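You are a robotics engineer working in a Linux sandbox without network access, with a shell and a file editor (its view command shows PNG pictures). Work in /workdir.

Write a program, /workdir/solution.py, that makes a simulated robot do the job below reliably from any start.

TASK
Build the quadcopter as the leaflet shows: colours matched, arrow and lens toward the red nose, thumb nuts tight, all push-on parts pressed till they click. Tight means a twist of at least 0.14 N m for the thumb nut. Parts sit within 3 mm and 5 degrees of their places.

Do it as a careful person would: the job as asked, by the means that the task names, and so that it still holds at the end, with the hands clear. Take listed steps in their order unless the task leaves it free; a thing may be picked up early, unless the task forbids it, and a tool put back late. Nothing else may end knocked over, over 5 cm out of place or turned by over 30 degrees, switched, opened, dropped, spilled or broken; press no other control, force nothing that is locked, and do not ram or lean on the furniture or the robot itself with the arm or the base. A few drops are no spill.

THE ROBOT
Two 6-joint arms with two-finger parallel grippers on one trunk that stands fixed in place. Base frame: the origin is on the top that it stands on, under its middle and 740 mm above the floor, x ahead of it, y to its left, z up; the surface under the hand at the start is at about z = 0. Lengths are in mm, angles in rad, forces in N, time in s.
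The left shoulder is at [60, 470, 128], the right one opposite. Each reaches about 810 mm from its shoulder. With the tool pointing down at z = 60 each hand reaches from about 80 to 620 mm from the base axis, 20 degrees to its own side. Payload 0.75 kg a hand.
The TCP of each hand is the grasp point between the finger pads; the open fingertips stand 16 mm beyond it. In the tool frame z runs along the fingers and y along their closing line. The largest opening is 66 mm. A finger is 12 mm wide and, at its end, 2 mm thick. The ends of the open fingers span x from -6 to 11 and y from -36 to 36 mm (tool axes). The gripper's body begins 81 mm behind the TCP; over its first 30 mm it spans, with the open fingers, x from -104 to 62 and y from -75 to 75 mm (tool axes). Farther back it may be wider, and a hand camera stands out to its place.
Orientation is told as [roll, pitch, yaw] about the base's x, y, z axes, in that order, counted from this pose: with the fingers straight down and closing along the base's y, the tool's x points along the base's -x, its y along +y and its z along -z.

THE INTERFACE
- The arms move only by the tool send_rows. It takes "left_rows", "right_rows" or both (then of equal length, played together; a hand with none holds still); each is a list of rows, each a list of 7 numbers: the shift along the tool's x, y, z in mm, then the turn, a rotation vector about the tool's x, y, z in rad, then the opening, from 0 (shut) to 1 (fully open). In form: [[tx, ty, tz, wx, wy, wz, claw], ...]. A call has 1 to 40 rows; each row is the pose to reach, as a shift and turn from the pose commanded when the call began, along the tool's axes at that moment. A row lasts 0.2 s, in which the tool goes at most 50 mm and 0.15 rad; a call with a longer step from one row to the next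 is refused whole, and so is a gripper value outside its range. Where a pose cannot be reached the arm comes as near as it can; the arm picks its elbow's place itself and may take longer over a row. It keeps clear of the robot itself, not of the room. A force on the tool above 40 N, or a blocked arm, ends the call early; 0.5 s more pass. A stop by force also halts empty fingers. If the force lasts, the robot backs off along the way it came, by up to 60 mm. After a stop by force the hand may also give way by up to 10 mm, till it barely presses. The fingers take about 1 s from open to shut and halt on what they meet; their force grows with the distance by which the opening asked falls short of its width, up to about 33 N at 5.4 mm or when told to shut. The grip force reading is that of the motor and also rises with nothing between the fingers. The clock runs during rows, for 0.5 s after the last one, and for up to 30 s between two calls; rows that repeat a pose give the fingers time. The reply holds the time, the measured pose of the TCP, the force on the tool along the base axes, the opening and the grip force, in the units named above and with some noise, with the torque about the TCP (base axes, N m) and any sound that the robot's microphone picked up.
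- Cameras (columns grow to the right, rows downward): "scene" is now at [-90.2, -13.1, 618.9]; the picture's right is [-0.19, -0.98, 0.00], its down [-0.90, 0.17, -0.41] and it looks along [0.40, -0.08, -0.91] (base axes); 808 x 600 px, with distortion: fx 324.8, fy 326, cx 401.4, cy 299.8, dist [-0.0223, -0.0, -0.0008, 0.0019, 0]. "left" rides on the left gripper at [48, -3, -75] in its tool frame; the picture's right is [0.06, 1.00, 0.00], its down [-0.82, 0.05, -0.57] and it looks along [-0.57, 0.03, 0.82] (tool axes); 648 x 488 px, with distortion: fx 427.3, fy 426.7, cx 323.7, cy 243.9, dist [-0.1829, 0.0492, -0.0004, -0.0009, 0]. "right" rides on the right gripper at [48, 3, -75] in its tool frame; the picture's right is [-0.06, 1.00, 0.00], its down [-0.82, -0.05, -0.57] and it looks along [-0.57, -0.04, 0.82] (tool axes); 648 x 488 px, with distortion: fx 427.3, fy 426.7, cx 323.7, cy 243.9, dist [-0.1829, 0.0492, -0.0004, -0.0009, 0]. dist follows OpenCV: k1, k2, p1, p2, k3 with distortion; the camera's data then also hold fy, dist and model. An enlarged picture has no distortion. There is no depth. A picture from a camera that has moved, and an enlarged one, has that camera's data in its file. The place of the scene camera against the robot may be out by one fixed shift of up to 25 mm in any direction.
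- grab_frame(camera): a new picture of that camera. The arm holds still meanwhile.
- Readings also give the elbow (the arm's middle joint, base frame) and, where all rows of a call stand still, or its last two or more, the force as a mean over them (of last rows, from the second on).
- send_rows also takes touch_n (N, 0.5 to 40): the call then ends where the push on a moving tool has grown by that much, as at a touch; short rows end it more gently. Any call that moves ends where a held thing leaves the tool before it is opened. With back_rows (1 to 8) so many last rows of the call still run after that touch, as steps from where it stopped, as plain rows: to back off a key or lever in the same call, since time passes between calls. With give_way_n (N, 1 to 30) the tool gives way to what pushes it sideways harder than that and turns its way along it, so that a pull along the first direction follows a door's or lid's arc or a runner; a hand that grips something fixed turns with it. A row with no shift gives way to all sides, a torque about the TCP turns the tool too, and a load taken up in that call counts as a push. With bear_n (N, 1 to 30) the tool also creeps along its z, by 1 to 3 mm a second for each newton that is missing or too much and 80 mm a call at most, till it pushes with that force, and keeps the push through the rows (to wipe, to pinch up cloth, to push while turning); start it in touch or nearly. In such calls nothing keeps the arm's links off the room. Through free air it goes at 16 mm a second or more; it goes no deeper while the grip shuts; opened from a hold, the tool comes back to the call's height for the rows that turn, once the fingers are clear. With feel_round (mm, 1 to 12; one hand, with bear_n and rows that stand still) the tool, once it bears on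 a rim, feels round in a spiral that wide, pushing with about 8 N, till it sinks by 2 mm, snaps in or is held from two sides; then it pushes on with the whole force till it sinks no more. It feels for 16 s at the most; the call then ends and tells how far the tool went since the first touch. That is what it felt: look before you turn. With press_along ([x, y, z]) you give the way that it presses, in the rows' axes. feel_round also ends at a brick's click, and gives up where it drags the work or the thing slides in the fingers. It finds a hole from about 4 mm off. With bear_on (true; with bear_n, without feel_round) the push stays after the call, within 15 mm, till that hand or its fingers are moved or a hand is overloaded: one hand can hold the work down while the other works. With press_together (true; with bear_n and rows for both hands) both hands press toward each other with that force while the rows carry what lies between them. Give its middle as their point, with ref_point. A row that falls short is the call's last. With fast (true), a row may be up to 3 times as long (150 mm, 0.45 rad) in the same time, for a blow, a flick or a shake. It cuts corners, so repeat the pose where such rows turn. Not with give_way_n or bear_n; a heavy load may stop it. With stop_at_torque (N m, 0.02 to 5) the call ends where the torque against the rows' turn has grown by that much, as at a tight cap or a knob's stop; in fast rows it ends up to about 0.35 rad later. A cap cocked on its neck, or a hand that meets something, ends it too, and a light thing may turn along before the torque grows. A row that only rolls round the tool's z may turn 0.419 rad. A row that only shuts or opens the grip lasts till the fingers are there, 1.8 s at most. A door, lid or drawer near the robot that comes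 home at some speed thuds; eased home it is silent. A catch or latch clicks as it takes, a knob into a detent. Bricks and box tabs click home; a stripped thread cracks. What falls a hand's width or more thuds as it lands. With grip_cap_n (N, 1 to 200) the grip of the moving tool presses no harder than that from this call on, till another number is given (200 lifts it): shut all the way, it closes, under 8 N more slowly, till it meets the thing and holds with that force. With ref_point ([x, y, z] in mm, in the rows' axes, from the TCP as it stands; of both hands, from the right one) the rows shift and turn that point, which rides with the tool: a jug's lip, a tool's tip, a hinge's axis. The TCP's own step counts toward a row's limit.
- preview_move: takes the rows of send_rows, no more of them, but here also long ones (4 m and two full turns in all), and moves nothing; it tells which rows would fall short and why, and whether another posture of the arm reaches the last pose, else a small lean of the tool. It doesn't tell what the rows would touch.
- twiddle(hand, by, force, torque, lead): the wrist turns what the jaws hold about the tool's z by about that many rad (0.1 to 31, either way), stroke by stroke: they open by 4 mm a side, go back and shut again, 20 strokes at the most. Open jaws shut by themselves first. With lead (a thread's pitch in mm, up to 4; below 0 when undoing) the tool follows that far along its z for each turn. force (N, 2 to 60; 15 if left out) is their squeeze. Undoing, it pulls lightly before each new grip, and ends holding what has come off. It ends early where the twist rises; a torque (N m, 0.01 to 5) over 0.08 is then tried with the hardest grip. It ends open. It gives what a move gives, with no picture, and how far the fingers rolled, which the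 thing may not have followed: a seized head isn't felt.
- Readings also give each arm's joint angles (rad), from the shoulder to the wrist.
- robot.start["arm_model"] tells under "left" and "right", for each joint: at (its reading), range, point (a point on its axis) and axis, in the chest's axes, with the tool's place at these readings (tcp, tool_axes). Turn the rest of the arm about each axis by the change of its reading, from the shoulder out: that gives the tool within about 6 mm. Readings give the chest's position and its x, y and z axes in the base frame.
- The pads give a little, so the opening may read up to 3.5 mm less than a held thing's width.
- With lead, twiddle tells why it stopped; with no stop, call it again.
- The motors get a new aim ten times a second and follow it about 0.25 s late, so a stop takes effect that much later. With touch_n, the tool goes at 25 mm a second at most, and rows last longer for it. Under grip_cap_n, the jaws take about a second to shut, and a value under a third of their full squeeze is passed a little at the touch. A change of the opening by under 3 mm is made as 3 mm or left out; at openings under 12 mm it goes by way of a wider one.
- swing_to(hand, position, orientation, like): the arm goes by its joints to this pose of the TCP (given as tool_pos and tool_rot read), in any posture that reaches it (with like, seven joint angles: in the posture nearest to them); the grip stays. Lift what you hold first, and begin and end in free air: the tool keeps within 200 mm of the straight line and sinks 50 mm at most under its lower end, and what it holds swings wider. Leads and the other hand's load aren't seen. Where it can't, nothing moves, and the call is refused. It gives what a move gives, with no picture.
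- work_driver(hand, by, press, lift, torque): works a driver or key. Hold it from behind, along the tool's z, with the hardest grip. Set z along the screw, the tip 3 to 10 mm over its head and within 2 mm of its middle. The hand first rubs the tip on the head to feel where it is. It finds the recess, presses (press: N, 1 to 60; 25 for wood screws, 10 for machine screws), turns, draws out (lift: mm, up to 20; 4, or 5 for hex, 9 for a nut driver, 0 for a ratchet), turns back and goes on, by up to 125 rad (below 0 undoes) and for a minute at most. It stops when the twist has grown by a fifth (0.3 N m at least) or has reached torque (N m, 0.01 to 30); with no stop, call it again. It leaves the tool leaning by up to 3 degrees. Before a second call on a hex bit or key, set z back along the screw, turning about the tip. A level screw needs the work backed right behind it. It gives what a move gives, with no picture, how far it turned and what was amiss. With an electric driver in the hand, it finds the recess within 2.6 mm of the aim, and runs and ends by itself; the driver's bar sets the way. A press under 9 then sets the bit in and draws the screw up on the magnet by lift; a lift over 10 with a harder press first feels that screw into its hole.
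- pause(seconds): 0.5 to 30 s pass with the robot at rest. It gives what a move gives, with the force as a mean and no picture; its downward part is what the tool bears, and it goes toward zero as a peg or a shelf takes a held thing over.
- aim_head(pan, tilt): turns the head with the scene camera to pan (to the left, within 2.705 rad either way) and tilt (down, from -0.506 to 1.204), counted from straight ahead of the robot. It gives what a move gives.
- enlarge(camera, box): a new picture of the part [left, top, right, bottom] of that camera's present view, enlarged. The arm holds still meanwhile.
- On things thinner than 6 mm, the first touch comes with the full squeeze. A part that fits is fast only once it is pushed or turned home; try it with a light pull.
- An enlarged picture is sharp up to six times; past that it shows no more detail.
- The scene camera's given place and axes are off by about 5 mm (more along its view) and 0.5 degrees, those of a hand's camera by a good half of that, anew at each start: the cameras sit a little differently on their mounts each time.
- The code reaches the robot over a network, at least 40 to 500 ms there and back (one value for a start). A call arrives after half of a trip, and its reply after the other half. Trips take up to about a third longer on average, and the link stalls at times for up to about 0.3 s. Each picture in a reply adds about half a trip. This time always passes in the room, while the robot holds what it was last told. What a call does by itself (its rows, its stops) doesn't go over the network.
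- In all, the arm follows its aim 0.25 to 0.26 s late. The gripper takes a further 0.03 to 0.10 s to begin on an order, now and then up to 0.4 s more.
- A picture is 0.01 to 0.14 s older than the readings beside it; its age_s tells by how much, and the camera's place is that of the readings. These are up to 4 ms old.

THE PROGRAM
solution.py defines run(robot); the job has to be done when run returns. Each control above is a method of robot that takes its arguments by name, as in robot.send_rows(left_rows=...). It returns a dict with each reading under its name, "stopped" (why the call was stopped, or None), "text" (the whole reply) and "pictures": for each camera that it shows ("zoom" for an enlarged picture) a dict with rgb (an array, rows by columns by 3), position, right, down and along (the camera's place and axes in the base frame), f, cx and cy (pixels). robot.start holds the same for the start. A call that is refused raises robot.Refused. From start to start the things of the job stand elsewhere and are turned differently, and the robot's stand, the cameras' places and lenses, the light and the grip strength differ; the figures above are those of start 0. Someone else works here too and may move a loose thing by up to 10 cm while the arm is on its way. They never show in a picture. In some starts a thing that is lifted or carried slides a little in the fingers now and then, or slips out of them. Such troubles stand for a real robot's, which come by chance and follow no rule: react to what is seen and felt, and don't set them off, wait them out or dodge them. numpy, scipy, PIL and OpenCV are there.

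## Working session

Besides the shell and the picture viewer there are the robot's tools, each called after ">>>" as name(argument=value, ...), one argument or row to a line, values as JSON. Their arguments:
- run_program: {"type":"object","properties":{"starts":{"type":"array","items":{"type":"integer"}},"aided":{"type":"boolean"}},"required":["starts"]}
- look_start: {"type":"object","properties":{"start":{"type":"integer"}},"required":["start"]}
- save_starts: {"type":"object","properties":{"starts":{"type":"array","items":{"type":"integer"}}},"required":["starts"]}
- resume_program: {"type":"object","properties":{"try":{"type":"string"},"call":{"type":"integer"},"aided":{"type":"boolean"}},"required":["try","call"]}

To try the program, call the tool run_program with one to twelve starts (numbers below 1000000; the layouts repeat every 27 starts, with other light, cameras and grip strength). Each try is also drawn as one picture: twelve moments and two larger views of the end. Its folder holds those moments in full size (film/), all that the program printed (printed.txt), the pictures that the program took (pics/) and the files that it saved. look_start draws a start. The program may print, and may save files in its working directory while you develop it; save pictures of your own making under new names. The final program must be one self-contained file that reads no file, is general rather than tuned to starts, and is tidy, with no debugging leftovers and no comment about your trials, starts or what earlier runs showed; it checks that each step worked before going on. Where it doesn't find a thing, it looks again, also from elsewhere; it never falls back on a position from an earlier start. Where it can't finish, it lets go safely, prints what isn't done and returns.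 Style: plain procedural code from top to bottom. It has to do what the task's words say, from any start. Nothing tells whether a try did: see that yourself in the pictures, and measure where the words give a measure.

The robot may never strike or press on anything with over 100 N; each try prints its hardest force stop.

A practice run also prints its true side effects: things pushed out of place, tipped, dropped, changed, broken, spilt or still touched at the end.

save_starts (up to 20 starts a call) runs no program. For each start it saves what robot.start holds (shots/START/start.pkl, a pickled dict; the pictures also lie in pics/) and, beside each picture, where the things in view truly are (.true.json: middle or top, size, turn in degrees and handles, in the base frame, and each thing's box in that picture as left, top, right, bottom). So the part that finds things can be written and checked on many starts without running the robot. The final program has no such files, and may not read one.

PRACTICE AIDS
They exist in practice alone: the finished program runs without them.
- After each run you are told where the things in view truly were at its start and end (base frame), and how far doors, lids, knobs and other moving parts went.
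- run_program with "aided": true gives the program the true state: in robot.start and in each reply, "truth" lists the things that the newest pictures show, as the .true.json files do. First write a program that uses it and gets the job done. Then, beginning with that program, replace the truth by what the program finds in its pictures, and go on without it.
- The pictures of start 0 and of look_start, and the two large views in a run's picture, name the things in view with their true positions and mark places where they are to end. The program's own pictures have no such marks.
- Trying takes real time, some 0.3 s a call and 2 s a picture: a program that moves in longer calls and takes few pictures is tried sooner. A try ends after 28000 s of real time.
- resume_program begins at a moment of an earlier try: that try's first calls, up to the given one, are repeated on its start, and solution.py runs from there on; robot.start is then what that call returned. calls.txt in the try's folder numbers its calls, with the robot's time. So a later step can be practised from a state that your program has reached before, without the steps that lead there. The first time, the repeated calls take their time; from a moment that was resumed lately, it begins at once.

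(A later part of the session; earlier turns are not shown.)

>>> run_program(
  starts=[147,148,149,150,151,152,153,154,155,156,157,158],
)

```text
start 147: the program ran to its end; ended at 2136 s after 1503 calls; force stops 0; side effects: none; picture: runs/082_start147/film.png
truly, at the start (base frame, mm): drone body middle [298.0, -19.0, 15.0], turned -4.0 degrees; motor arm middle [231.0, 262.0, 19.0], turned 76.0 degrees; motor arm middle [261.0, 378.0, 19.0], turned 95.0 degrees; motor arm middle [342.0, 220.0, 19.0], turned 108.0 degrees; motor arm middle [348.0, 383.0, 19.0], turned 83.0 degrees; top deck middle [481.0, 304.0, 7.0], turned -84.0 degrees; flight controller middle [270.0, 177.0, 7.0], turned 121.0 degrees; canopy middle [450.0, -213.0, 12.0], turned -56.0 degrees; battery pack middle [158.0, -308.0, 13.0], turned 179.0 degrees; drone camera middle [281.0, -277.0, 11.0], turned 120.0 degrees; antenna middle [297.0, 482.0, 8.0], turned 162.0 degrees; propeller middle [418.0, 14.0, 9.0], turned -106.0 degrees; propeller middle [415.0, -367.0, 9.0], turned 177.0 degrees; propeller middle [321.0, -147.0, 9.0], turned -49.0 degrees; propeller middle [510.0, -373.0, 9.0], turned 66.0 degrees; thumb nut middle [161.0, -365.0, 7.0], turned 23.0 degrees
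truly, at the end (base frame, mm): drone body middle [210.0, 11.0, 15.0], turned -169.0 degrees; motor arm middle [168.0, -72.0, 22.0], turned -124.0 degrees; motor arm middle [280.0, -51.0, 22.0], turned -34.0 degrees; motor arm middle [259.0, 62.0, 22.0], turned 55.0 degrees; motor arm middle [147.0, 40.0, 22.0], turned 146.0 degrees; top deck middle [216.0, -24.0, 24.0], turned -169.0 degrees; canopy middle [213.0, -6.0, 33.0], turned 10.0 degrees; battery pack middle [222.0, -55.0, 34.0], turned 11.0 degrees; drone camera middle [203.0, 43.0, 32.0], turned -169.0 degrees; antenna middle [229.0, -90.0, 44.0], turned -33.0 degrees; propeller middle [276.0, 86.0, 45.0], turned 26.0 degrees; propeller middle [123.0, 56.0, 45.0], turned 146.0 degrees; propeller middle [152.0, -96.0, 45.0], turned -154.0 degrees; propeller middle [304.0, -68.0, 45.0], turned -34.0 degrees; thumb nut middle [240.0, 34.0, 27.0], turned -72.0 degrees; thumb nut middle [186.0, -45.0, 27.0], turned 38.0 degrees
The quadcopter is built.

start 148: the program ran to its end; ended at 2938 s after 1614 calls; force stops 0; side effects: none; picture: runs/082_start148/film.png
truly, at the start (base frame, mm): drone body middle [148.0, -54.0, 15.0], turned 143.0 degrees; motor arm middle [196.0, 131.0, 19.0], turned 76.0 degrees; motor arm middle [164.0, 293.0, 19.0], turned 99.0 degrees; motor arm middle [300.0, 155.0, 19.0], turned 86.0 degrees; motor arm middle [216.0, 247.0, 19.0], turned 88.0 degrees; top deck middle [438.0, 162.0, 7.0], turned 40.0 degrees; flight controller middle [430.0, 9.0, 7.0], turned 19.0 degrees; canopy middle [371.0, -164.0, 12.0], turned -56.0 degrees; battery pack middle [516.0, -478.0, 13.0], turned 41.0 degrees; drone camera middle [298.0, -397.0, 11.0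], turned 116.0 degrees; antenna middle [313.0, 335.0, 8.0], turned -38.0 degrees; propeller middle [385.0, -282.0, 9.0], turned 7.0 degrees; propeller middle [407.0, -377.0, 9.0], turned 167.0 degrees; propeller middle [364.0, 2.0, 9.0], turned 111.0 degrees; propeller middle [227.0, -451.0, 9.0], turned 81.0 degrees; thumb nut middle [510.0, 6.0, 7.0], turned 20.0 degrees
truly, at the end (base frame, mm): drone body middle [222.0, -52.0, 15.0], turned 11.0 degrees; motor arm middle [265.0, 31.0, 22.0], turned 56.0 degrees; motor arm middle [152.0, 11.0, 22.0], turned 145.0 degrees; motor arm middle [174.0, -101.0, 22.0], turned -124.0 degrees; motor arm middle [286.0, -80.0, 22.0], turned -34.0 degrees; top deck middle [216.0, -17.0, 24.0], turned 11.0 degrees; canopy middle [219.0, -34.0, 33.0], turned -79.0 degrees; battery pack middle [210.0, 15.0, 34.0], turned -169.0 degrees; drone camera middle [229.0, -84.0, 32.0], turned 10.0 degrees; antenna middle [203.0, 49.0, 44.0], turned 102.0 degrees; propeller middle [158.0, -126.0, 45.0], turned -34.0 degrees; propeller middle [310.0, -96.0, 45.0], turned -34.0 degrees; propeller middle [281.0, 55.0, 45.0], turned 176.0 degrees; propeller middle [128.0, 27.0, 45.0], turned -5.0 degrees; thumb nut middle [192.0, -75.0, 27.0], turned -79.0 degrees; thumb nut middle [180.0, -8.0, 27.0], turned 120.0 degrees
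canopy: the canopy lies otherwise than it did
The quadcopter is built.

start 149: the program ran to its end; ended at 2368 s after 1575 calls; force stops 0; side effects: none; picture: runs/082_start149/film.png
truly, at the start (base frame, mm): drone body middle [304.0, -41.0, 15.0], turned 10.0 degrees; motor arm middle [167.0, 207.0, 19.0], turned 99.0 degrees; motor arm middle [168.0, 342.0, 19.0], turned 53.0 degrees; motor arm middle [326.0, 216.0, 19.0], turned 117.0 degrees; motor arm middle [270.0, 377.0, 19.0], turned 88.0 degrees; top deck middle [389.0, 378.0, 7.0], turned -8.0 degrees; flight controller middle [154.0, 124.0, 7.0], turned -131.0 degrees; canopy middle [135.0, 31.0, 12.0], turned 179.0 degrees; battery pack middle [144.0, -222.0, 13.0], turned -87.0 degrees; drone camera middle [487.0, -179.0, 11.0], turned 125.0 degrees; antenna middle [281.0, 454.0, 8.0], turned 98.0 degrees; propeller middle [146.0, -87.0, 9.0], turned -113.0 degrees; propeller middle [272.0, -244.0, 9.0], turned 33.0 degrees; propeller middle [445.0, -5.0, 9.0], turned -141.0 degrees; propeller middle [647.0, -303.0, 9.0], turned 49.0 degrees; thumb nut middle [488.0, 151.0, 7.0], turned 155.0 degrees
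truly, at the end (base frame, mm): drone body middle [213.0, 42.0, 15.0], turned -173.0 degrees; motor arm middle [265.0, 89.0, 22.0], turned 53.0 degrees; motor arm middle [280.0, -25.0, 22.0], turned -38.0 degrees; motor arm middle [167.0, -39.0, 22.0], turned -127.0 degrees; motor arm middle [152.0, 74.0, 22.0], turned 143.0 degrees; top deck middle [218.0, 7.0, 24.0], turned -173.0 degrees; canopy middle [216.0, 24.0, 33.0], turned 97.0 degrees; battery pack middle [222.0, -26.0, 34.0], turned -172.0 degrees; drone camera middle [210.0, 74.0, 32.0], turned -173.0 degrees; antenna middle [226.0, -60.0, 44.0], turned 96.0 degrees; propeller middle [149.0, -62.0, 45.0], turned 143.0 degrees; propeller middle [129.0, 91.0, 45.0], turned 143.0 degrees; propeller middle [282.0, 112.0, 45.0], turned -66.0 degrees; propeller middle [303.0, -43.0, 45.0], turned -9.0 degrees; thumb nut middle [178.0, 54.0, 27.0], turned -91.0 degrees; thumb nut middle [245.0, 63.0, 27.0], turned 123.0 degrees
arm: the canopy lies otherwise than it did
arm: the canopy lies otherwise than it did
The quadcopter is built.

start 150: the program ran to its end; ended at 2575 s after 1720 calls; force stops 0; side effects: none; picture: runs/082_start150/film.png
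truly, at the start (base frame, mm): drone body middle [131.0, -94.0, 15.0], turned -109.0 degrees; motor arm middle [202.0, 263.0, 19.0], turned 126.0 degrees; motor arm middle [220.0, 380.0, 19.0], turned 71.0 degrees; motor arm middle [293.0, 241.0, 19.0], turned 101.0 degrees; motor arm middle [295.0, 400.0, 19.0], turned 86.0 degrees; top deck middle [460.0, 355.0, 7.0], turned -168.0 degrees; flight controller middle [256.0, 51.0, 7.0], turned 178.0 degrees; canopy middle [415.0, -113.0, 12.0], turned -41.0 degrees; battery pack middle [184.0, 13.0, 13.0], turned 128.0 degrees; drone camera middle [268.0, -105.0, 11.0], turned 64.0 degrees; antenna middle [130.0, 59.0, 8.0], turned 102.0 degrees; propeller middle [402.0, 1.0, 9.0], turned -180.0 degrees; propeller middle [322.0, -500.0, 9.0], turned -165.0 degrees; propeller middle [337.0, 116.0, 9.0], turned 30.0 degrees; propeller middle [262.0, -442.0, 9.0], turned -163.0 degrees; thumb nut middle [296.0, -205.0, 7.0], turned -8.0 degrees
truly, at the end (base frame, mm): drone body middle [224.0, 6.0, 15.0], turned -164.0 degrees; motor arm middle [190.0, -81.0, 22.0], turned -119.0 degrees; motor arm middle [300.0, -50.0, 22.0], turned -29.0 degrees; motor arm middle [269.0, 60.0, 22.0], turned 61.0 degrees; motor arm middle [159.0, 29.0, 22.0], turned 150.0 degrees; top deck middle [234.0, -28.0, 24.0], turned -164.0 degrees; canopy middle [229.0, -11.0, 33.0], turned 106.0 degrees; battery pack middle [243.0, -59.0, 34.0], turned -164.0 degrees; drone camera middle [216.0, 37.0, 32.0], turned -164.0 degrees; antenna middle [252.0, -93.0, 44.0], turned 30.0 degrees; propeller middle [176.0, -106.0, 45.0], turned -180.0 degrees; propeller middle [134.0, 43.0, 45.0], turned 152.0 degrees; propeller middle [283.0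, 85.0, 45.0], turned 62.0 degrees; propeller middle [325.0, -64.0, 45.0], turned 92.0 degrees; thumb nut middle [253.0, 31.0, 27.0], turned -85.0 degrees; thumb nut middle [206.0, -53.0, 27.0], turned 33.0 degrees
arm: the antenna is not where it was
antenna: no way is found to bring the antenna to its seat
antenna: the left hand is held up
The quadcopter is built.

start 151: the program ran to its end; ended at 2707 s after 1788 calls; force stops 0; side effects: none; picture: runs/082_start151/film.png
truly, at the start (base frame, mm): drone body middle [404.0, 0.0, 15.0], turned 164.0 degrees; motor arm middle [259.0, 138.0, 19.0], turned 82.0 degrees; motor arm middle [373.0, 276.0, 19.0], turned 90.0 degrees; motor arm middle [362.0, 160.0, 19.0], turned 68.0 degrees; motor arm middle [280.0, 291.0, 19.0], turned 66.0 degrees; top deck middle [510.0, 255.0, 7.0], turned 145.0 degrees; flight controller middle [199.0, -347.0, 7.0], turned 68.0 degrees; canopy middle [80.0, -128.0, 12.0], turned -146.0 degrees; battery pack middle [284.0, -2.0, 13.0], turned 172.0 degrees; drone camera middle [186.0, -207.0, 11.0], turned 15.0 degrees; antenna middle [92.0, 71.0, 8.0], turned 75.0 degrees; propeller middle [331.0, -383.0, 9.0], turned -150.0 degrees; propeller middle [373.0, -196.0, 9.0], turned 161.0 degrees; propeller middle [490.0, -312.0, 9.0], turned -73.0 degrees; propeller middle [614.0, -347.0, 9.0], turned -25.0 degrees; thumb nut middle [365.0, -143.0, 7.0], turned 73.0 degrees
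truly, at the end (base frame, mm): drone body middle [253.0, -66.0, 15.0], turned 67.0 degrees; motor arm middle [208.0, 15.0, 22.0], turned 111.0 degrees; motor arm middle [312.0, -29.0, 22.0], turned 21.0 degrees; motor arm middle [268.0, -134.0, 22.0], turned -68.0 degrees; motor arm middle [163.0, -90.0, 22.0], turned -157.0 degrees; top deck middle [221.0, -53.0, 24.0], turned 67.0 degrees; canopy middle [237.0, -59.0, 33.0], turned 157.0 degrees; battery pack middle [191.0, -40.0, 34.0], turned 68.0 degrees; drone camera middle [284.0, -79.0, 32.0], turned 66.0 degrees; antenna middle [159.0, -26.0, 44.0], turned -112.0 degrees; propeller middle [197.0, 42.0, 45.0], turned 22.0 degrees; propeller middle [340.0, -19.0, 45.0], turned -39.0 degrees; propeller middle [279.0, -161.0, 45.0], turned 141.0 degrees; propeller middle [136.0, -101.0, 45.0], turned -39.0 degrees; thumb nut middle [282.0, -41.0, 27.0], turned -52.0 degrees; thumb nut middle [256.0, -104.0, 27.0], turned 40.0 degrees
arm: the purple arm does not sit right
The quadcopter is built.

start 152: the program ran to its end; ended at 2774 s after 1887 calls; force stops 0; side effects: none; picture: runs/082_start152/film.png
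truly, at the start (base frame, mm): drone body middle [439.0, 195.0, 15.0], turned -105.0 degrees; motor arm middle [166.0, 174.0, 19.0], turned 116.0 degrees; motor arm middle [217.0, 384.0, 19.0], turned 113.0 degrees; motor arm middle [282.0, 244.0, 19.0], turned 107.0 degrees; motor arm middle [359.0, 335.0, 19.0], turned 87.0 degrees; top deck middle [480.0, 370.0, 7.0], turned 54.0 degrees; flight controller middle [308.0, 50.0, 7.0], turned -35.0 degrees; canopy middle [241.0, -155.0, 12.0], turned -42.0 degrees; battery pack middle [352.0, -322.0, 13.0], turned -118.0 degrees; drone camera middle [433.0, -464.0, 11.0], turned 156.0 degrees; antenna middle [266.0, 125.0, 8.0], turned 13.0 degrees; propeller middle [226.0, -262.0, 9.0], turned 62.0 degrees; propeller middle [151.0, -98.0, 9.0], turned 132.0 degrees; propeller middle [387.0, -95.0, 9.0], turned 178.0 degrees; propeller middle [353.0, -57.0, 9.0], turned 6.0 degrees; thumb nut middle [435.0, 28.0, 7.0], turned 11.0 degrees
truly, at the end (base frame, mm): drone body middle [267.0, -19.0, 15.0], turned 98.0 degrees; motor arm middle [186.0, 26.0, 22.0], turned 143.0 degrees; motor arm middle [202.0, -86.0, 22.0], turned -128.0 degrees; motor arm middle [315.0, -71.0, 22.0], turned -38.0 degrees; motor arm middle [299.0, 42.0, 22.0], turned 52.0 degrees; top deck middle [233.0, -25.0, 24.0], turned 97.0 degrees; canopy middle [250.0, -22.0, 33.0], turned 8.0 degrees; battery pack middle [201.0, -29.0, 34.0], turned 98.0 degrees; drone camera middle [300.0, -16.0, 32.0], turned 97.0 degrees; antenna middle [166.0, -33.0, 44.0], turned -113.0 degrees; propeller middle [163.0, 44.0, 45.0], turned -67.0 degrees; propeller middle [317.0, 65.0, 45.0], turned 82.0 degrees; propeller middle [338.0, -89.0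, 45.0], turned 142.0 degrees; propeller middle [184.0, -109.0, 45.0], turned -37.0 degrees; thumb nut middle [212.0, 7.0, 27.0], turned -141.0 degrees; thumb nut middle [289.0, -51.0, 27.0], turned 118.0 degrees
arm: the body slipped out of the fingers
The quadcopter is built.

start 153: the program ran to its end; ended at 3170 s after 1805 calls; force stops 0; side effects: none; picture: runs/082_start153/film.png
truly, at the start (base frame, mm): drone body middle [251.0, -58.0, 15.0], turned 179.0 degrees; motor arm middle [182.0, 233.0, 19.0], turned 115.0 degrees; motor arm middle [236.0, 381.0, 19.0], turned 119.0 degrees; motor arm middle [385.0, 176.0, 19.0], turned 60.0 degrees; motor arm middle [340.0, 333.0, 19.0], turned 72.0 degrees; top deck middle [374.0, 501.0, 7.0], turned 158.0 degrees; flight controller middle [377.0, -94.0, 7.0], turned 152.0 degrees; canopy middle [154.0, -97.0, 12.0], turned 53.0 degrees; battery pack middle [230.0, -213.0, 13.0], turned -179.0 degrees; drone camera middle [304.0, -302.0, 11.0], turned 34.0 degrees; propeller middle [457.0, -187.0, 9.0], turned 32.0 degrees; propeller middle [408.0, -378.0, 9.0], turned 107.0 degrees; propeller middle [604.0, -230.0, 9.0], turned -37.0 degrees; propeller middle [447.0, -249.0, 9.0], turned 2.0 degrees; thumb nut middle [346.0, 79.0, 7.0], turned -60.0 degrees; thumb nut middle [407.0, -7.0, 7.0], turned -166.0 degrees
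truly, at the end (base frame, mm): drone body middle [223.0, 52.0, 15.0], turned -155.0 degrees; motor arm middle [203.0, -39.0, 22.0], turned -109.0 degrees; motor arm middle [306.0, 8.0, 22.0], turned -20.0 degrees; motor arm middle [257.0, 112.0, 22.0], turned 71.0 degrees; motor arm middle [155.0, 63.0, 22.0], turned 161.0 degrees; top deck middle [237.0, 20.0, 24.0], turned -155.0 degrees; canopy middle [230.0, 36.0, 33.0], turned -65.0 degrees; battery pack middle [251.0, -10.0, 34.0], turned -154.0 degrees; drone camera middle [209.0, 81.0, 32.0], turned -154.0 degrees; antenna middle [266.0, -42.0, 44.0], turned -110.0 degrees; propeller middle [193.0, -66.0, 45.0], turned -48.0 degrees; propeller middle [127.0, 73.0, 45.0], turned -48.0 degrees; propeller middle [267.0, 139.0, 45.0], turned -19.0 degrees; propeller middle [333.0, -2.0, 45.0], turned 40.0 degrees; thumb nut middle [185.0, 53.0, 27.0], turned 71.0 degrees; thumb nut middle [247.0, 81.0, 27.0], turned -120.0 degrees
The quadcopter is built.

start 154: the program ran to its end; ended at 2480 s after 1804 calls; force stops 0; side effects: none; picture: runs/082_start154/film.png
truly, at the start (base frame, mm): drone body middle [371.0, 103.0, 15.0], turned -163.0 degrees; motor arm middle [96.0, 129.0, 19.0], turned 110.0 degrees; motor arm middle [217.0, 307.0, 19.0], turned 92.0 degrees; motor arm middle [217.0, 110.0, 19.0], turned 107.0 degrees; motor arm middle [304.0, 357.0, 19.0], turned 118.0 degrees; top deck middle [55.0, 279.0, 7.0], turned -4.0 degrees; flight controller middle [252.0, 19.0, 7.0], turned 166.0 degrees; canopy middle [279.0, -180.0, 12.0], turned 37.0 degrees; battery pack middle [268.0, -351.0, 13.0], turned -50.0 degrees; drone camera middle [150.0, 10.0, 11.0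], turned -72.0 degrees; antenna middle [334.0, 251.0, 8.0], turned -154.0 degrees; propeller middle [411.0, -64.0, 9.0], turned -154.0 degrees; propeller middle [426.0, -387.0, 9.0], turned -175.0 degrees; propeller middle [27.0, -230.0, 9.0], turned 77.0 degrees; propeller middle [447.0, -306.0, 9.0], turned -147.0 degrees; thumb nut middle [92.0, -84.0, 7.0], turned 65.0 degrees
truly, at the end (base frame, mm): drone body middle [260.0, -8.0, 15.0], turned 86.0 degrees; motor arm middle [296.0, -68.0, 22.0], turned -49.0 degrees; motor arm middle [182.0, -60.0, 22.0], turned -139.0 degrees; motor arm middle [190.0, 54.0, 22.0], turned 130.0 degrees; motor arm middle [304.0, 47.0, 22.0], turned 40.0 degrees; top deck middle [226.0, -6.0, 24.0], turned 86.0 degrees; canopy middle [243.0, -7.0, 33.0], turned -3.0 degrees; battery pack middle [193.0, -3.0, 34.0], turned -93.0 degrees; drone camera middle [293.0, -10.0, 32.0], turned 87.0 degrees; antenna middle [158.0, -1.0, 44.0], turned 175.0 degrees; propeller middle [315.0, -90.0, 45.0], turned -140.0 degrees; propeller middle [326.0, 65.0, 45.0], turned 40.0 degrees; propeller middle [171.0, 76.0, 45.0], turned -110.0 degrees; propeller middle [160.0, -79.0, 45.0], turned 41.0 degrees; thumb nut middle [274.0, -43.0, 27.0], turned 9.0 degrees; thumb nut middle [211.0, 29.0, 27.0], turned 115.0 degrees
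arm: the orange arm does not go onto its seat
The quadcopter is built.

start 155: the program ran to its end; ended at 2521 s after 1715 calls; force stops 0; side effects: none; picture: runs/082_start155/film.png
truly, at the start (base frame, mm): drone body middle [323.0, 6.0, 15.0], turned -158.0 degrees; motor arm middle [144.0, 153.0, 19.0], turned 68.0 degrees; motor arm middle [180.0, 291.0, 19.0], turned 109.0 degrees; motor arm middle [420.0, 170.0, 19.0], turned 55.0 degrees; motor arm middle [294.0, 279.0, 19.0], turned 74.0 degrees; top deck middle [478.0, 384.0, 7.0], turned 151.0 degrees; flight controller middle [328.0, -163.0, 7.0], turned 161.0 degrees; canopy middle [198.0, -127.0, 12.0], turned -172.0 degrees; battery pack middle [439.0, -23.0, 13.0], turned 26.0 degrees; drone camera middle [224.0, -375.0, 11.0], turned -102.0 degrees; antenna middle [235.0, 162.0, 8.0], turned 108.0 degrees; propeller middle [101.0, -230.0, 9.0], turned -15.0 degrees; propeller middle [382.0, -367.0, 9.0], turned 23.0 degrees; propeller middle [422.0, -206.0, 9.0], turned 65.0 degrees; propeller middle [580.0, -387.0, 9.0], turned -62.0 degrees; thumb nut middle [329.0, 191.0, 7.0], turned 81.0 degrees
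truly, at the end (base frame, mm): drone body middle [243.0, 4.0, 15.0], turned 104.0 degrees; motor arm middle [295.0, -43.0, 22.0], turned -32.0 degrees; motor arm middle [184.0, -69.0, 22.0], turned -122.0 degrees; motor arm middle [158.0, 42.0, 22.0], turned 148.0 degrees; motor arm middle [268.0, 68.0, 22.0], turned 59.0 degrees; top deck middle [209.0, -5.0, 24.0], turned 104.0 degrees; canopy middle [226.0, -1.0, 33.0], turned -166.0 degrees; battery pack middle [177.0, -13.0, 34.0], turned -77.0 degrees; drone camera middle [275.0, 11.0, 32.0], turned 103.0 degrees; antenna middle [143.0, -21.0, 44.0], turned 175.0 degrees; propeller middle [320.0, -58.0, 45.0], turned 178.0 degrees; propeller middle [282.0, 93.0, 45.0], turned -151.0 degrees; propeller middle [133.0, 57.0, 45.0], turned 150.0 degrees; propeller middle [168.0, -93.0, 45.0], turned -153.0 degrees; thumb nut middle [251.0, 41.0, 27.0], turned 115.0 degrees; thumb nut middle [185.0, 25.0, 27.0], turned 65.0 degrees
arm: the purple arm slipped out of the fingers
The quadcopter is built.

start 156: the program ran to its end; ended at 2364 s after 1644 calls; force stops 0; side effects: none; picture: runs/082_start156/film.png
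truly, at the start (base frame, mm): drone body middle [231.0, 57.0, 15.0], turned -65.0 degrees; motor arm middle [75.0, 118.0, 19.0], turned 127.0 degrees; motor arm middle [170.0, 308.0, 19.0], turned 105.0 degrees; motor arm middle [336.0, 226.0, 19.0], turned 92.0 degrees; motor arm middle [302.0, 370.0, 19.0], turned 108.0 degrees; top deck middle [450.0, 440.0, 7.0], turned 44.0 degrees; flight controller middle [237.0, -144.0, 7.0], turned -104.0 degrees; canopy middle [53.0, -271.0, 12.0], turned -38.0 degrees; battery pack middle [277.0, -397.0, 13.0], turned -110.0 degrees; drone camera middle [271.0, -227.0, 11.0], turned 156.0 degrees; antenna middle [477.0, 311.0, 8.0], turned 42.0 degrees; propeller middle [535.0, -323.0, 9.0], turned 104.0 degrees; propeller middle [375.0, -48.0, 9.0], turned 47.0 degrees; propeller middle [367.0, 81.0, 9.0], turned 130.0 degrees; propeller middle [435.0, -459.0, 9.0], turned 64.0 degrees; thumb nut middle [178.0, -212.0, 7.0], turned 40.0 degrees
truly, at the end (base frame, mm): drone body middle [230.0, -57.0, 15.0], turned -4.0 degrees; motor arm middle [171.0, -93.0, 22.0], turned -141.0 degrees; motor arm middle [177.0, 20.0, 22.0], turned 133.0 degrees; motor arm middle [291.0, 13.0, 22.0], turned 43.0 degrees; motor arm middle [285.0, -100.0, 22.0], turned -48.0 degrees; top deck middle [232.0, -22.0, 24.0], turned -3.0 degrees; canopy middle [231.0, -40.0, 33.0], turned -3.0 degrees; battery pack middle [234.0, 10.0, 34.0], turned -3.0 degrees; drone camera middle [229.0, -90.0, 32.0], turned -3.0 degrees; antenna middle [236.0, 45.0, 44.0], turned 73.0 degrees; propeller middle [148.0, -111.0, 45.0], turned -140.0 degrees; propeller middle [157.0, 42.0, 45.0], turned 13.0 degrees; propeller middle [313.0, 33.0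, 45.0], turned -17.0 degrees; propeller middle [304.0, -122.0, 45.0], turned -47.0 degrees; thumb nut middle [263.0, -76.0, 27.0], turned -26.0 degrees; thumb nut middle [267.0, -9.0, 27.0], turned 162.0 degrees
nut: the nut is not where it was
The quadcopter is built.

start 157: the program ran to its end; ended at 2058 s after 1499 calls; force stops 0; side effects: none; picture: runs/082_start157/film.png
truly, at the start (base frame, mm): drone body middle [247.0, 50.0, 15.0], turned -6.0 degrees; motor arm middle [183.0, 336.0, 19.0], turned 110.0 degrees; motor arm middle [276.0, 208.0, 19.0], turned 77.0 degrees; motor arm middle [312.0, 338.0, 19.0], turned 118.0 degrees; top deck middle [537.0, 310.0, 7.0], turned -17.0 degrees; flight controller middle [418.0, -415.0, 7.0], turned -26.0 degrees; canopy middle [173.0, -105.0, 12.0], turned -149.0 degrees; battery pack middle [194.0, -385.0, 13.0], turned -158.0 degrees; drone camera middle [410.0, -278.0, 11.0], turned -143.0 degrees; antenna middle [343.0, 16.0, 8.0], turned 60.0 degrees; propeller middle [385.0, -35.0, 9.0], turned 176.0 degrees; propeller middle [383.0, -217.0, 9.0], turned -14.0 degrees; propeller middle [506.0, -323.0, 9.0], turned -52.0 degrees; thumb nut middle [582.0, -312.0, 7.0], turned -151.0 degrees; thumb nut middle [301.0, -178.0, 7.0], turned 26.0 degrees; quadcopter leaflet middle [594.0, -20.0, 133.0], turned -90.0 degrees
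truly, at the end (base frame, mm): drone body middle [209.0, -38.0, 15.0], turned 6.0 degrees; motor arm middle [157.0, -83.0, 22.0], turned -128.0 degrees; motor arm middle [144.0, 31.0, 22.0], turned 140.0 degrees; motor arm middle [258.0, 42.0, 22.0], turned 51.0 degrees; motor arm middle [270.0, -71.0, 22.0], turned -38.0 degrees; top deck middle [206.0, -3.0, 24.0], turned 5.0 degrees; canopy middle [208.0, -20.0, 33.0], turned 97.0 degrees; battery pack middle [203.0, 29.0, 34.0], turned -174.0 degrees; drone camera middle [212.0, -71.0, 32.0], turned 6.0 degrees; antenna middle [200.0, 64.0, 44.0], turned 96.0 degrees; propeller middle [139.0, -106.0, 45.0], turned -159.0 degrees; propeller middle [292.0, -89.0, 45.0], turned -39.0 degrees; thumb nut middle [244.0, -51.0, 27.0], turned -133.0 degrees; thumb nut middle [238.0, 17.0, 27.0], turned 87.0 degrees; thumb nut middle [177.0, -58.0, 27.0], turned -100.0 degrees
The quadcopter is built.

start 158: the program ran to its end; ended at 2279 s after 1473 calls; force stops 0; side effects: none; picture: runs/082_start158/film.png
truly, at the start (base frame, mm): drone body middle [333.0, -66.0, 15.0], turned 2.0 degrees; motor arm middle [220.0, 169.0, 19.0], turned 56.0 degrees; motor arm middle [255.0, 317.0, 19.0], turned 88.0 degrees; motor arm middle [426.0, 170.0, 19.0], turned 79.0 degrees; motor arm middle [352.0, 211.0, 19.0], turned 73.0 degrees; top deck middle [458.0, 25.0, 7.0], turned 0.0 degrees; flight controller middle [225.0, 26.0, 7.0], turned -111.0 degrees; canopy middle [427.0, -111.0, 12.0], turned 28.0 degrees; battery pack middle [271.0, -341.0, 13.0], turned 143.0 degrees; drone camera middle [531.0, -275.0, 11.0], turned -83.0 degrees; antenna middle [308.0, 74.0, 8.0], turned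 109.0 degrees; propeller middle [142.0, -208.0, 9.0], turned -80.0 degrees; propeller middle [441.0, -291.0, 9.0], turned 84.0 degrees; propeller middle [361.0, -236.0, 9.0], turned 31.0 degrees; propeller middle [497.0, -413.0, 9.0], turned 67.0 degrees; thumb nut middle [275.0, -417.0, 7.0], turned -35.0 degrees
truly, at the end (base frame, mm): drone body middle [215.0, -30.0, 15.0], turned 5.0 degrees; motor arm middle [265.0, 49.0, 22.0], turned 51.0 degrees; motor arm middle [151.0, 38.0, 22.0], turned 141.0 degrees; motor arm middle [162.0, -75.0, 22.0], turned -130.0 degrees; motor arm middle [276.0, -64.0, 22.0], turned -39.0 degrees; top deck middle [211.0, 5.0, 24.0], turned 5.0 degrees; canopy middle [213.0, -13.0, 33.0], turned -175.0 degrees; battery pack middle [208.0, 37.0, 34.0], turned 5.0 degrees; drone camera middle [218.0, -63.0, 32.0], turned 5.0 degrees; antenna middle [205.0, 72.0, 44.0], turned 95.0 degrees; propeller middle [144.0, -97.0, 45.0], turned 140.0 degrees; propeller middle [128.0, 56.0, 45.0], turned -39.0 degrees; propeller middle [283.0, 72.0, 45.0], turned 81.0 degrees; propeller middle [298.0, -82.0, 45.0], turned 51.0 degrees; thumb nut middle [183.0, -50.0, 27.0], turned -138.0 degrees; thumb nut middle [250.0, -44.0, 27.0], turned 19.0 degrees
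nut: the nut is not where it was
The quadcopter is built.
```

```bash
cd /workdir/runs; ls 082_start150 082_start150/film; grep -l truly 082_start150/* 2>/dev/null; cat 082_start150/printed.txt; grep -i -c "thud" 082_start1*/calls.txt; head -3 082_start150/calls.txt | cut -c1-300
```

```text
082_start150:
calls.txt
film
film.png
pics
printed.txt
solution.py

082_start150/film:
00_0s.png
01_61s.png
02_150s.png
03_240s.png
04_367s.png
05_568s.png
06_871s.png
07_1072s.png
08_1320s.png
09_1632s.png
10_2231s.png
11_2575s.png
082_start150/solution.py
arm: the antenna is not where it was
antenna: no way is found to bring the antenna to its seat
antenna: the left hand is held up
The quadcopter is built.
082_start147/calls.txt:0
082_start148/calls.txt:0
082_start149/calls.txt:0
082_start150/calls.txt:0
082_start151/calls.txt:0
082_start152/calls.txt:0
082_start153/calls.txt:0
082_start154/calls.txt:0
082_start155/calls.txt:0
082_start156/calls.txt:0
082_start157/calls.txt:0
082_start158/calls.txt:0
1 2.5 s send_rows
2 6.5 s send_rows
3 11.5 s send_rows
```

View /workdir/runs/082_start150/film.png

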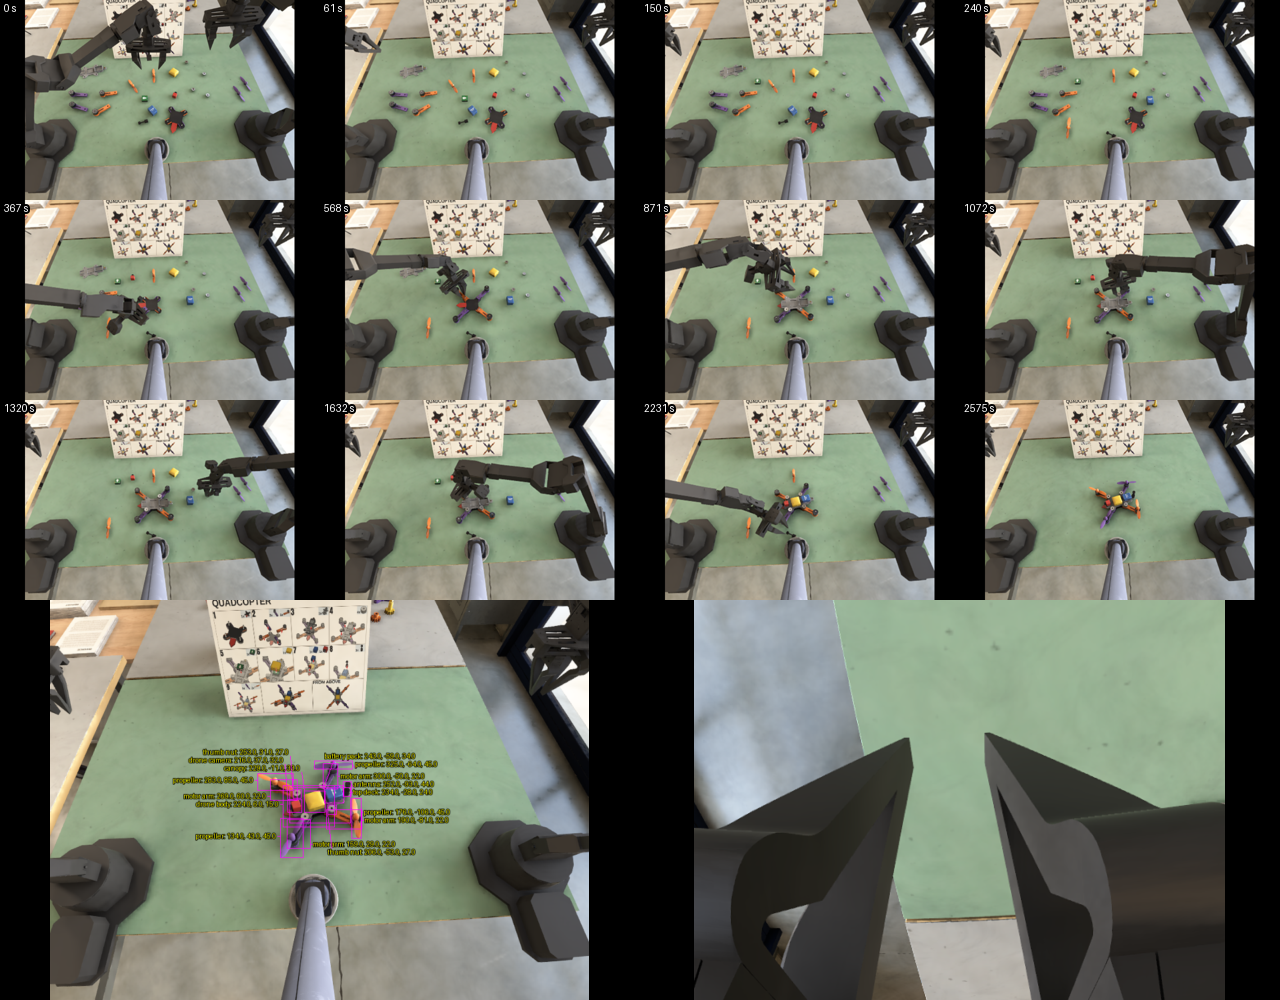

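```bash
cd /workdir; grep -n "held up" solution.py; sed -n '/^def new_world/,/^def note_free_mat/p' solution.py; ls runs/082_start150/pics | wc -l; ls runs/082_start150/pics | tail -5
```

```text
1045:            raise Setback(f"the {hand} hand is held up")
1060:    """The command under which the tool, held up at its point where it is, presses down with this force."""
1896:    """Lowers the part toward the place till it is held up; gives its height over the place, or infinity if it strays."""
1954:    """Lowers the part onto its seat; where it is held up, it lifts it, looks again and tries beside."""
def new_world(robot):
    """All that is known at the start."""
    parts = [new_part(kind, colour) for kind, colour, count in KIT for _ in range(count)]
    for k, part in enumerate(parts):
        part["slot"] = 52 + 6 * k + np.arange(6)
    w = dict(robot=robot, reply=robot.start, parts=parts, body=parts[0], error=np.tile(ERROR_USUAL, 2),
             cov=np.diag(np.r_[ERROR_SPREAD, ERROR_SPREAD, np.zeros(6 * len(parts))] ** 2))
    w["body"]["bare"] = w["body"]["solids"]
    w["aim"] = {hand: tool_reading(w, hand) for hand in HANDS}
    w["looked"] = {hand: joint_reading(w, hand) for hand in HANDS}
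    w["mount"] = {hand: inv(w["aim"][hand]) @ camera_pose(robot.start["pictures"][hand]) for hand in HANDS}
    w["lens"] = {hand: picture(robot.start["pictures"][hand]) for hand in HANDS}
    w["claw"], w["held"] = dict.fromkeys(HANDS, 1.0), dict.fromkeys(HANDS)
    w.update(surveyed=False, site=None, snaps=0)
    w["free"] = np.zeros(LEAFLET_GRID.shape[:2], np.uint8)
    return w


# ---------------------------------------------------------------- moving

FULL_OPENING, TRAVEL_HEIGHT = 66.0, 150.0
JOINT_STIFFNESS = np.array([43.0, 265.0, 227.0, 10.4, 150.0, 10.4])
TIP = np.array([3.5, 0.0, 16.0])


class Setback(Exception):
    """A step did not go as it should."""


def play(hand, joints):
    """By how much each joint trails its command: the middle and half the width of its friction band."""
    load = weight_levers(hand, joints)[1]
    return np.array([0, 10 - 5 * load, 2, 0, -5, 0]) / 1000, np.array([1.6, 4 + 1.65 * abs(load), 6, 3, 3.5, 1.6]) / 1000


def trailing(hand, joints, aims):
    """What the joints will read after these commands."""
    for aim in aims:
        wanted = joints_for(hand, aim)
        middle, half = play(hand, wanted)
        joints = np.clip(joints, wanted - middle - half, wanted - middle + half)
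    return joints


def take_reply(w, hand, reply, reset):
    """Keeps a reply; reset tells that the robot has set its command to where the hand is."""
    w["reply"] = reply
    w["snaps"] += reply["text"].count("snap") - reply["text"].count("pop")
    if reset:
        joints = joint_reading(w, hand)
        w["aim"][hand] = links(hand, joints + play(hand, joints)[0])[6]
    return reply


def send(w, hand, aims, opening=None, free=True, **options):
    """Sends the commanded poses as rows and tells whether they all ran; free: nothing should be in the way."""
    if opening is not None:
        w["claw"][hand] = float(np.clip(opening / FULL_OPENING, 0, 1))
    expected, back = trailing(hand, joint_reading(w, hand), aims), inv(w["aim"][hand])
    rows = [[*(back @ aim)[:3, 3].tolist(), *turn_of(back @ aim).tolist(), w["claw"][hand]] for aim in aims]
    reply = w["robot"].send_rows(**{hand + "_rows": rows}, **options)
    cut = bool(reply["stopped"]) or "out of reach" in reply["text"]
    w["aim"][hand] = aims[-1]
    take_reply(w, hand, reply, cut)
    if free and not cut:
        off = joint_reading(w, hand) - expected
        trust = 0.9 if norm(gap(inv(back), aims[-1])[:3]) > 20 else 0.5 / max(1, norm(jacobian(hand, expected)[:3] @ off) / 2.5)
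        w["aim"][hand] = links(hand, joints_for(hand, aims[-1]) + trust * off)[6]
    if w["held"][hand] and w["claw"][hand] == 0 and ("left the tool" in reply["text"] or reply[hand + "_opening"] < 3):
        raise Setback(f"the {name_of(w['held'][hand])} slipped out of the fingers")
    return not cut


def set_jaws(w, hand, opening, **options):
    return send(w, hand, [w["aim"][hand]] * 2, opening, free=False, **options)


def leg(hand, start, end, straight):
    """Poses after start up to end, a row's step apart: along a straight line, or else joint by joint."""
    first, last, step = joints_for(hand, start), joints_for(hand, end), gap(start, end)
    for count in range(1, 200):
        poses = [nudged(start, step * t) if straight else links(hand, first + (last - first) * t)[6]
                 for t in np.linspace(0, 1, count + 1)]
        steps = np.array([gap(a, b) for a, b in zip(poses, poses[1:])])
        if norm(steps[:, :3], axis=1).max() < 42 and norm(steps[:, 3:], axis=1).max() < 0.13:
            break
    return poses[1:]


def follow(w, hand, aims, opening=None):
    for first in range(0, len(aims), 20):
        batch = aims[first:first + 20]
        if not send(w, hand, batch + batch[-1:], opening):
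            raise Setback(f"the {hand} arm's move was cut short")


def attainable(hand, tool, near, margin=0.06):
    """The pose with its joints held within their ranges, coming from a pose near it."""
    beside = joints_for(hand, near)
    return links(hand, np.clip(beside + wrapped(joints_for(hand, tool) - beside), JOINT_LOW + margin, JOINT_HIGH - margin))[6]


def aim_to_reach(w, hand, goal, joints):
    """The command that brings the joints from these readings to the tool's goal."""
    wanted = joints_for(hand, attainable(hand, reading_for(w, hand, goal), links(hand, joints)[6], 0.03))
    middle, half = play(hand, wanted)
    return links(hand, wanted + middle + half * np.clip((wanted - joints) / 0.002, -1, 1))[6]


def move_to(w, hand, goal, opening=None):
    """A short straight move to a true pose of the tool."""
    follow(w, hand, leg(hand, w["aim"][hand], aim_to_reach(w, hand, goal, joint_reading(w, hand)), True), opening)


def shifts_to(w, hand, point, places, twist=(0, 0, 0)):
    """Commands that turn the tool by twist and take its point through the places, friction allowed for."""
    wanted, joints, aims = joints_for(hand, nudged(w["aim"][hand], np.r_[0, 0, 0, twist])), joint_reading(w, hand), []
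    for place in places:
        tool, (middle, half) = true_tool(w, hand, joints), play(hand, wanted)
        slopes = lever(tool[:3, :3] @ point) @ jacobian(hand, joints)
        to_joints, way, step, tries = inv(slopes)[:, :3], place - apply(tool, point), np.zeros(3), []
        for _ in range(150):
            lag = wanted + to_joints @ step - middle - joints
            left = way - slopes[:3] @ (lag - np.clip(lag, -half, half))
            tries.append((norm(left), step))
            step = step + 0.3 * left
        step = min(tries, key=lambda tried: tried[0])[1]
        wanted = wanted + to_joints @ step / max(1, norm(step) / 40, np.abs(to_joints @ step).max() / 0.15)
        aims.append(links(hand, wanted)[6])
        joints = trailing(hand, joints, aims[-1:])
    return aims


def step_to(w, hand, point, place, free=True, twist=(0, 0, 0)):
    """One small step of the tool's point toward a place; gives what is left of the way."""
    if not send(w, hand, shifts_to(w, hand, point, [place], twist) * 2, free=free):
        raise Setback(f"the {hand} hand met something")
    return place - apply(true_tool(w, hand), point)


def steer(w, hand, point, goal, tolerance, stride=4.0):
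    """Brings the tool to the goal in strides, and then its point sideways to within the tolerance."""
    start, place = apply(true_tool(w, hand), point), apply(goal, point)
    count, held_up = int(np.ceil(norm(place - start) / stride + 0.01)), 0
    for k in range(1, count + 8):
        twist = gap(true_tool(w, hand), goal)[3:]
        twist *= min(1, 0.06 / max(norm(twist), 1e-6)) * (norm(twist) > 0.007 and k <= count + 2)
        share = np.minimum(k / count * np.array([1.5, 1.5, 1]), 1)
        miss = step_to(w, hand, point, start + (place - start) * share, twist=twist)
        held_up = held_up + 1 if miss[2] < -2.2 and w["reply"][hand + "_wrist_force"][2] > 4 else 0
        if held_up > 2 or miss[2] < -7 and held_up or miss[2] < -12:
            raise Setback(f"the {hand} hand is held up")
        if k >= count and norm(miss * (1, 1, 0.4)) < tolerance * (1 + 0.1 * (k - count)):
            break
    return miss


def sink(w, hand, point, way, stride=2.0, **options):
    """Moves the tool's point by way without correcting, so that what it meets can guide it."""
    start = apply(true_tool(w, hand), point)
    shares = np.linspace(0, 1, int(np.clip(norm(way) / stride, 1, 30)) + 2)[1:]
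    aims = shifts_to(w, hand, point, start + shares[:, None] * way)
    return send(w, hand, aims + aims[-1:], free=False, **options)


def pressing(w, hand, point, force):
    """The command under which the tool, held up at its point where it is, presses down with this force."""
    joints = joint_reading(w, hand)
    levers = -(lever(tool_reading(w, hand)[:3, :3] @ point) @ jacobian(hand, joints))[2] / 1000
    middle, half = play(hand, joints)
    return links(hand, joints + middle + levers * force / JOINT_STIFFNESS + half * np.clip(levers * force, -1, 1))[6]


def press(w, hand, point, force):
    """Goes over gently to pressing straight down with the force; none lets go of the push."""
    start, step = w["aim"][hand], gap(w["aim"][hand], pressing(w, hand, point, force))
    aims = [nudged(start, step * share) for share in np.linspace(0, 1, int(norm(step[:3]) / 4) + 3)[1:]]
    return send(w, hand, aims + aims[-1:] * 2, free=False)


def wrist_of(hand, tool):
    return tool[:3, 3] - WRIST_TO_TCP * tool[:3, 2] - SHOULDER[hand]


def within_reach(hand, tool, span=596.0):
    """The tool drawn toward the shoulder as far as the arm's length demands."""
    wrist = wrist_of(hand, tool)
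    excess = norm(wrist[:2]) - np.sqrt(span ** 2 - wrist[2] ** 2)
    return shift(-max(excess, 0) * level(wrist)) @ tool


def lifted(hand, tool):
    return attainable(hand, within_reach(hand, shift(0, 0, max(TRAVEL_HEIGHT - tool[2, 3], 0)) @ tool), tool)


def in_the_clear(hand, tool):
    """The nearest pose where the hand can swing and roll clear of the pole, the leaflet and its own base."""
    x, y, _ = wrist_of(hand, tool)
    waist, reach = np.arctan2(y, x), np.hypot(x, y)
    around = shift(SHOULDER[hand])
    return attainable(hand, around @ turn(0, 0, np.clip(waist, -1.2, 1.2)) @ shift(np.clip(reach, 240, 420) - reach)
                      @ turn(0, 0, -waist) @ inv(around) @ tool, tool)


def travel(w, hand, goal, opening=None):
    """Takes the tool up, across and down to a true pose."""
    start, end = w["aim"][hand], reading_for(w, hand, goal)
    stops = [start, lifted(hand, start), lifted(hand, end)]
    if norm(gap(start, end) * (1, 1, 0, 200, 200, 200)) > 90:
        stops[2:2] = [in_the_clear(hand, stop) for stop in stops[1:]]
    aims = [aim for k, (a, b) in enumerate(zip(stops, stops[1:])) if norm(a - b) > 0.01 for aim in leg(hand, a, b, k == 0)]
    last = aim_to_reach(w, hand, goal, joints_for(hand, stops[-1]))
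    follow(w, hand, aims + leg(hand, stops[-1], last, True), opening)


def station(hand, inward, reach, height, tilt=0.0, roll=0.0):
    """A pose by the waist's turn toward the middle, the distance from the shoulder and the lean outward."""
    side = 1 if hand == "right" else -1
    return (shift(*SHOULDER[hand][:2]) @ turn(0, 0, side * inward) @ shift(reach, 0, height) @ turn(0, -tilt, 0)
            @ FINGERS_DOWN @ turn(0, 0, -side * roll))


def bend_elbow(w, hand):
    """Draws in an arm that is stretched so far that rows could fold its elbow the wrong way."""
    if w["reply"][hand + "_joint angles"][3] < 0.45:
        goal = station(hand, 0.6, 330, 260)
        waist, shoulder, elbow, _, wrist, _ = joints_for(hand, goal).tolist()
        take_reply(w, hand, w["robot"].swing_to(hand=hand, position=goal[:3, 3].tolist(), orientation=[0.0, 0.0, waist],
                                                like=[-waist, shoulder, 0.0, elbow, 0.0, wrist, 0.0]), True)


def park(w, hand):
    goal = station(hand, 0, 280, 260)
    if tool_reading(w, hand)[2, 3] > 230 and norm(tool_reading(w, hand)[:3, 3] - goal[:3, 3]) > 50:
        follow(w, hand, leg(hand, w["aim"][hand], goal, False))
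    elif norm(tool_reading(w, hand)[:3, 3] - goal[:3, 3]) > 50:
        travel(w, hand, goal)


def make_room_for(w, hand):
    park(w, HANDS[1 - HANDS.index(hand)])


# ---------------------------------------------------------------- planning

CELL, CORNER_OF_MAP, MAP_SIZE = 2.0, np.array([-160.0, -840.0]), (840, 500)
LEAFLET_GRID = np.stack(np.meshgrid(np.arange(400, 700, 6.0), np.arange(-360, 361, 6.0), 0.0), -1)[:, :, 0]
LEAFLET_HEIGHT, LEAFLET_LEAN = 270.0, 0.42
POLE, ROOM = (20.0, 0.0), 14.0
# points on the gripper, and how far the robot keeps them from the axis of the arm's base
FLANKS = [(0, 0, -30), *product((-20, 20), (-80, 80), [-70]), (-104, 0, -81), (-104, 0, -111)]
OFF_BASE = np.array([158, 103, 103, 103, 103, 120, 120])
# how much more a strained posture counts at a seat than on the table
SEAT_CARE = 2.5
# per kind: where the fingertips go (x, z), the width between them, and the turns of the hand that will do
ROUND = np.arange(12) * PI / 6
GRIPS = dict(body=(0, 2, 59.6, (0, PI)), arm=(17.8, 1.5, 18.1, (0, PI)), deck=(4, 4.8, 35.7, (0, PI)),
             nut=(0, 5, 19.6, ROUND), controller=(0, 6.5, 30, ROUND[::3]), canopy=(0, 5, 42, ROUND[::3]),
             battery=(0, 13, 30, (0, PI)), camera=(0, 8, 20, (0, PI)), antenna=(0, 37, 13.7, ROUND),
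             propeller=(0, 3, 14.9, (0, PI, 0.35, -0.35, PI + 0.35, PI - 0.35)))
# where a tipped part is pinched (x, z, width), with the fingers closing along its x, its y or its z
ENDWISE = dict(arm=(MOTOR_REACH, 21, 25.9), propeller=(0, 16.5, 14.4), camera=(4.6, 14, 29.2), battery=(0, 13, 40))
SIDEWAYS = dict(nut=(0, 8, 19.6), antenna=(0, 41, 13.7), camera=(0, 11, 20), battery=(0, 13, 30),
                controller=(0, 6.5, 30), canopy=(0, 8, 42))
FLATWISE = dict(arm=(17.8, 4.5, 9.05))


def note_free_mat(w, shot):
738
960_right.png
973_right.json
973_right.png
987_right.json
987_right.png
```

```bash
cd /workdir; awk '$2>2050 && $2<2330' runs/082_start150/calls.txt | awk '{printf "%s:%s:%s ", $1,$2,substr($4,1,4)}' | fold -w 200; echo; grep -v -E "send_rows$|grab_frame$|enlarge$" runs/082_start150/calls.txt | head
```

```text
1333:2051.0:send 1334:2051.2:grab 1335:2051.4:enla 1336:2053.7:send 1337:2054.7:send 1338:2054.8:grab 1339:2055.0:enla 1340:2057.7:send 1341:2058.8:send 1342:2059.8:send 1343:2060.9:send 1344:2062.2:s
end 1345:2063.4:send 1346:2063.5:grab 1347:2063.8:enla 1348:2067.6:send 1349:2067.7:grab 1350:2077.7:send 1351:2078.8:send 1352:2079.8:send 1353:2082.4:send 1354:2083.6:send 1355:2085.7:send 1356:2086
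.8:send 1357:2088.1:send 1358:2088.2:grab 1359:2088.4:enla 1360:2091.8:send 1361:2092.0:grab 1362:2092.2:enla 1363:2094.6:send 1364:2095.7:send 1365:2095.8:grab 1366:2096.0:enla 1367:2098.6:send 1368:
2099.6:send 1369:2100.7:send 1370:2101.7:send 1371:2102.7:send 1372:2103.8:send 1373:2104.9:send 1374:2106.7:send 1375:2107.9:send 1376:2108.1:grab 1377:2108.3:enla 1378:2111.8:send 1379:2112.0:grab 1
380:2114.1:send 1381:2115.1:send 1382:2116.2:send 1383:2118.7:send 1384:2119.9:send 1385:2122.2:send 1386:2123.2:send 1387:2124.5:send 1388:2124.6:grab 1389:2124.8:enla 1390:2128.0:send 1391:2128.1:gr
ab 1392:2128.4:enla 1393:2130.7:send 1394:2131.7:send 1395:2131.9:grab 1396:2132.1:enla 1397:2134.8:send 1398:2135.8:send 1399:2136.9:send 1400:2137.9:send 1401:2139.0:send 1402:2140.0:send 1403:2141.
8:send 1404:2143.0:send 1405:2143.1:grab 1406:2143.4:enla 1407:2147.3:send 1408:2147.5:grab 1409:2157.9:send 1410:2159.0:send 1411:2160.0:send 1412:2162.5:send 1413:2163.7:send 1414:2165.8:send 1415:2
166.8:send 1416:2168.1:send 1417:2168.3:grab 1418:2168.5:enla 1419:2171.7:send 1420:2171.8:grab 1421:2172.0:enla 1422:2174.2:send 1423:2175.2:send 1424:2175.4:grab 1425:2175.6:enla 1426:2178.0:send 14
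27:2179.1:send 1428:2180.1:send 1429:2181.2:send 1430:2182.2:send 1431:2183.5:send 1432:2184.8:send 1433:2184.9:grab 1434:2185.2:enla 1435:2188.8:send 1436:2188.9:grab 1437:2198.5:send 1438:2199.6:sen
d 1439:2200.6:send 1440:2203.1:send 1441:2204.3:send 1442:2206.4:send 1443:2207.4:send 1444:2208.7:send 1445:2208.8:grab 1446:2209.1:enla 1447:2212.1:send 1448:2213.4:send 1449:2219.3:send 1450:2224.3
:send 1451:2225.3:send 1452:2225.5:grab 1453:2225.7:enla 1454:2227.4:send 1455:2228.5:send 1456:2228.6:grab 1457:2228.8:enla 1458:2230.0:send 1459:2231.1:send 1460:2232.1:send 1461:2233.2:send 1462:22
35.1:send 1463:2236.4:send 1464:2240.7:send 1465:2240.9:grab 1466:2241.1:enla 1467:2243.1:send 1468:2244.1:send 1469:2244.2:grab 1470:2244.5:enla 1471:2245.7:send 1472:2246.7:send 1473:2247.7:send 147
4:2248.8:send 1475:2249.8:send 1476:2250.9:send 1477:2252.0:send 1478:2253.2:send 1479:2254.5:send 1480:2254.6:grab 1481:2254.8:enla 1482:2259.9:send 1483:2261.5:send 1484:2261.7:grab 1485:2262.9:send
 1486:2263.9:send 1487:2266.4:send 1488:2267.9:send 1489:2269.8:send 1490:2270.8:send 1491:2272.4:send 1492:2272.7:grab 1493:2272.9:enla 1494:2278.4:send 1495:2282.4:send 1496:2282.5:grab 1497:2282.8:
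enla 1498:2284.5:send 1499:2285.6:send 1500:2285.7:grab 1501:2285.9:enla 1502:2287.1:send 1503:2288.2:send 1504:2289.2:send 1505:2290.3:send 1506:2291.4:send 1507:2292.6:send 1508:2293.8:send 1509:229
4.0:grab 1510:2294.2:enla 1511:2300.0:send 1512:2304.9:send 1513:2306.8:send 1514:2306.9:grab 1515:2310.3:send 1516:2311.4:send 1517:2311.5:grab 1518:2311.7:enla 1519:2314.1:send 1520:2315.1:send 1521
:2316.2:send 1522:2317.2:send 1523:2318.3:send 1524:2319.4:send 1525:2321.2:send 1526:2322.3:send 1527:2323.3:send 1528:2325.3:send 1529:2327.3:send 1530:2329.9:send 
```

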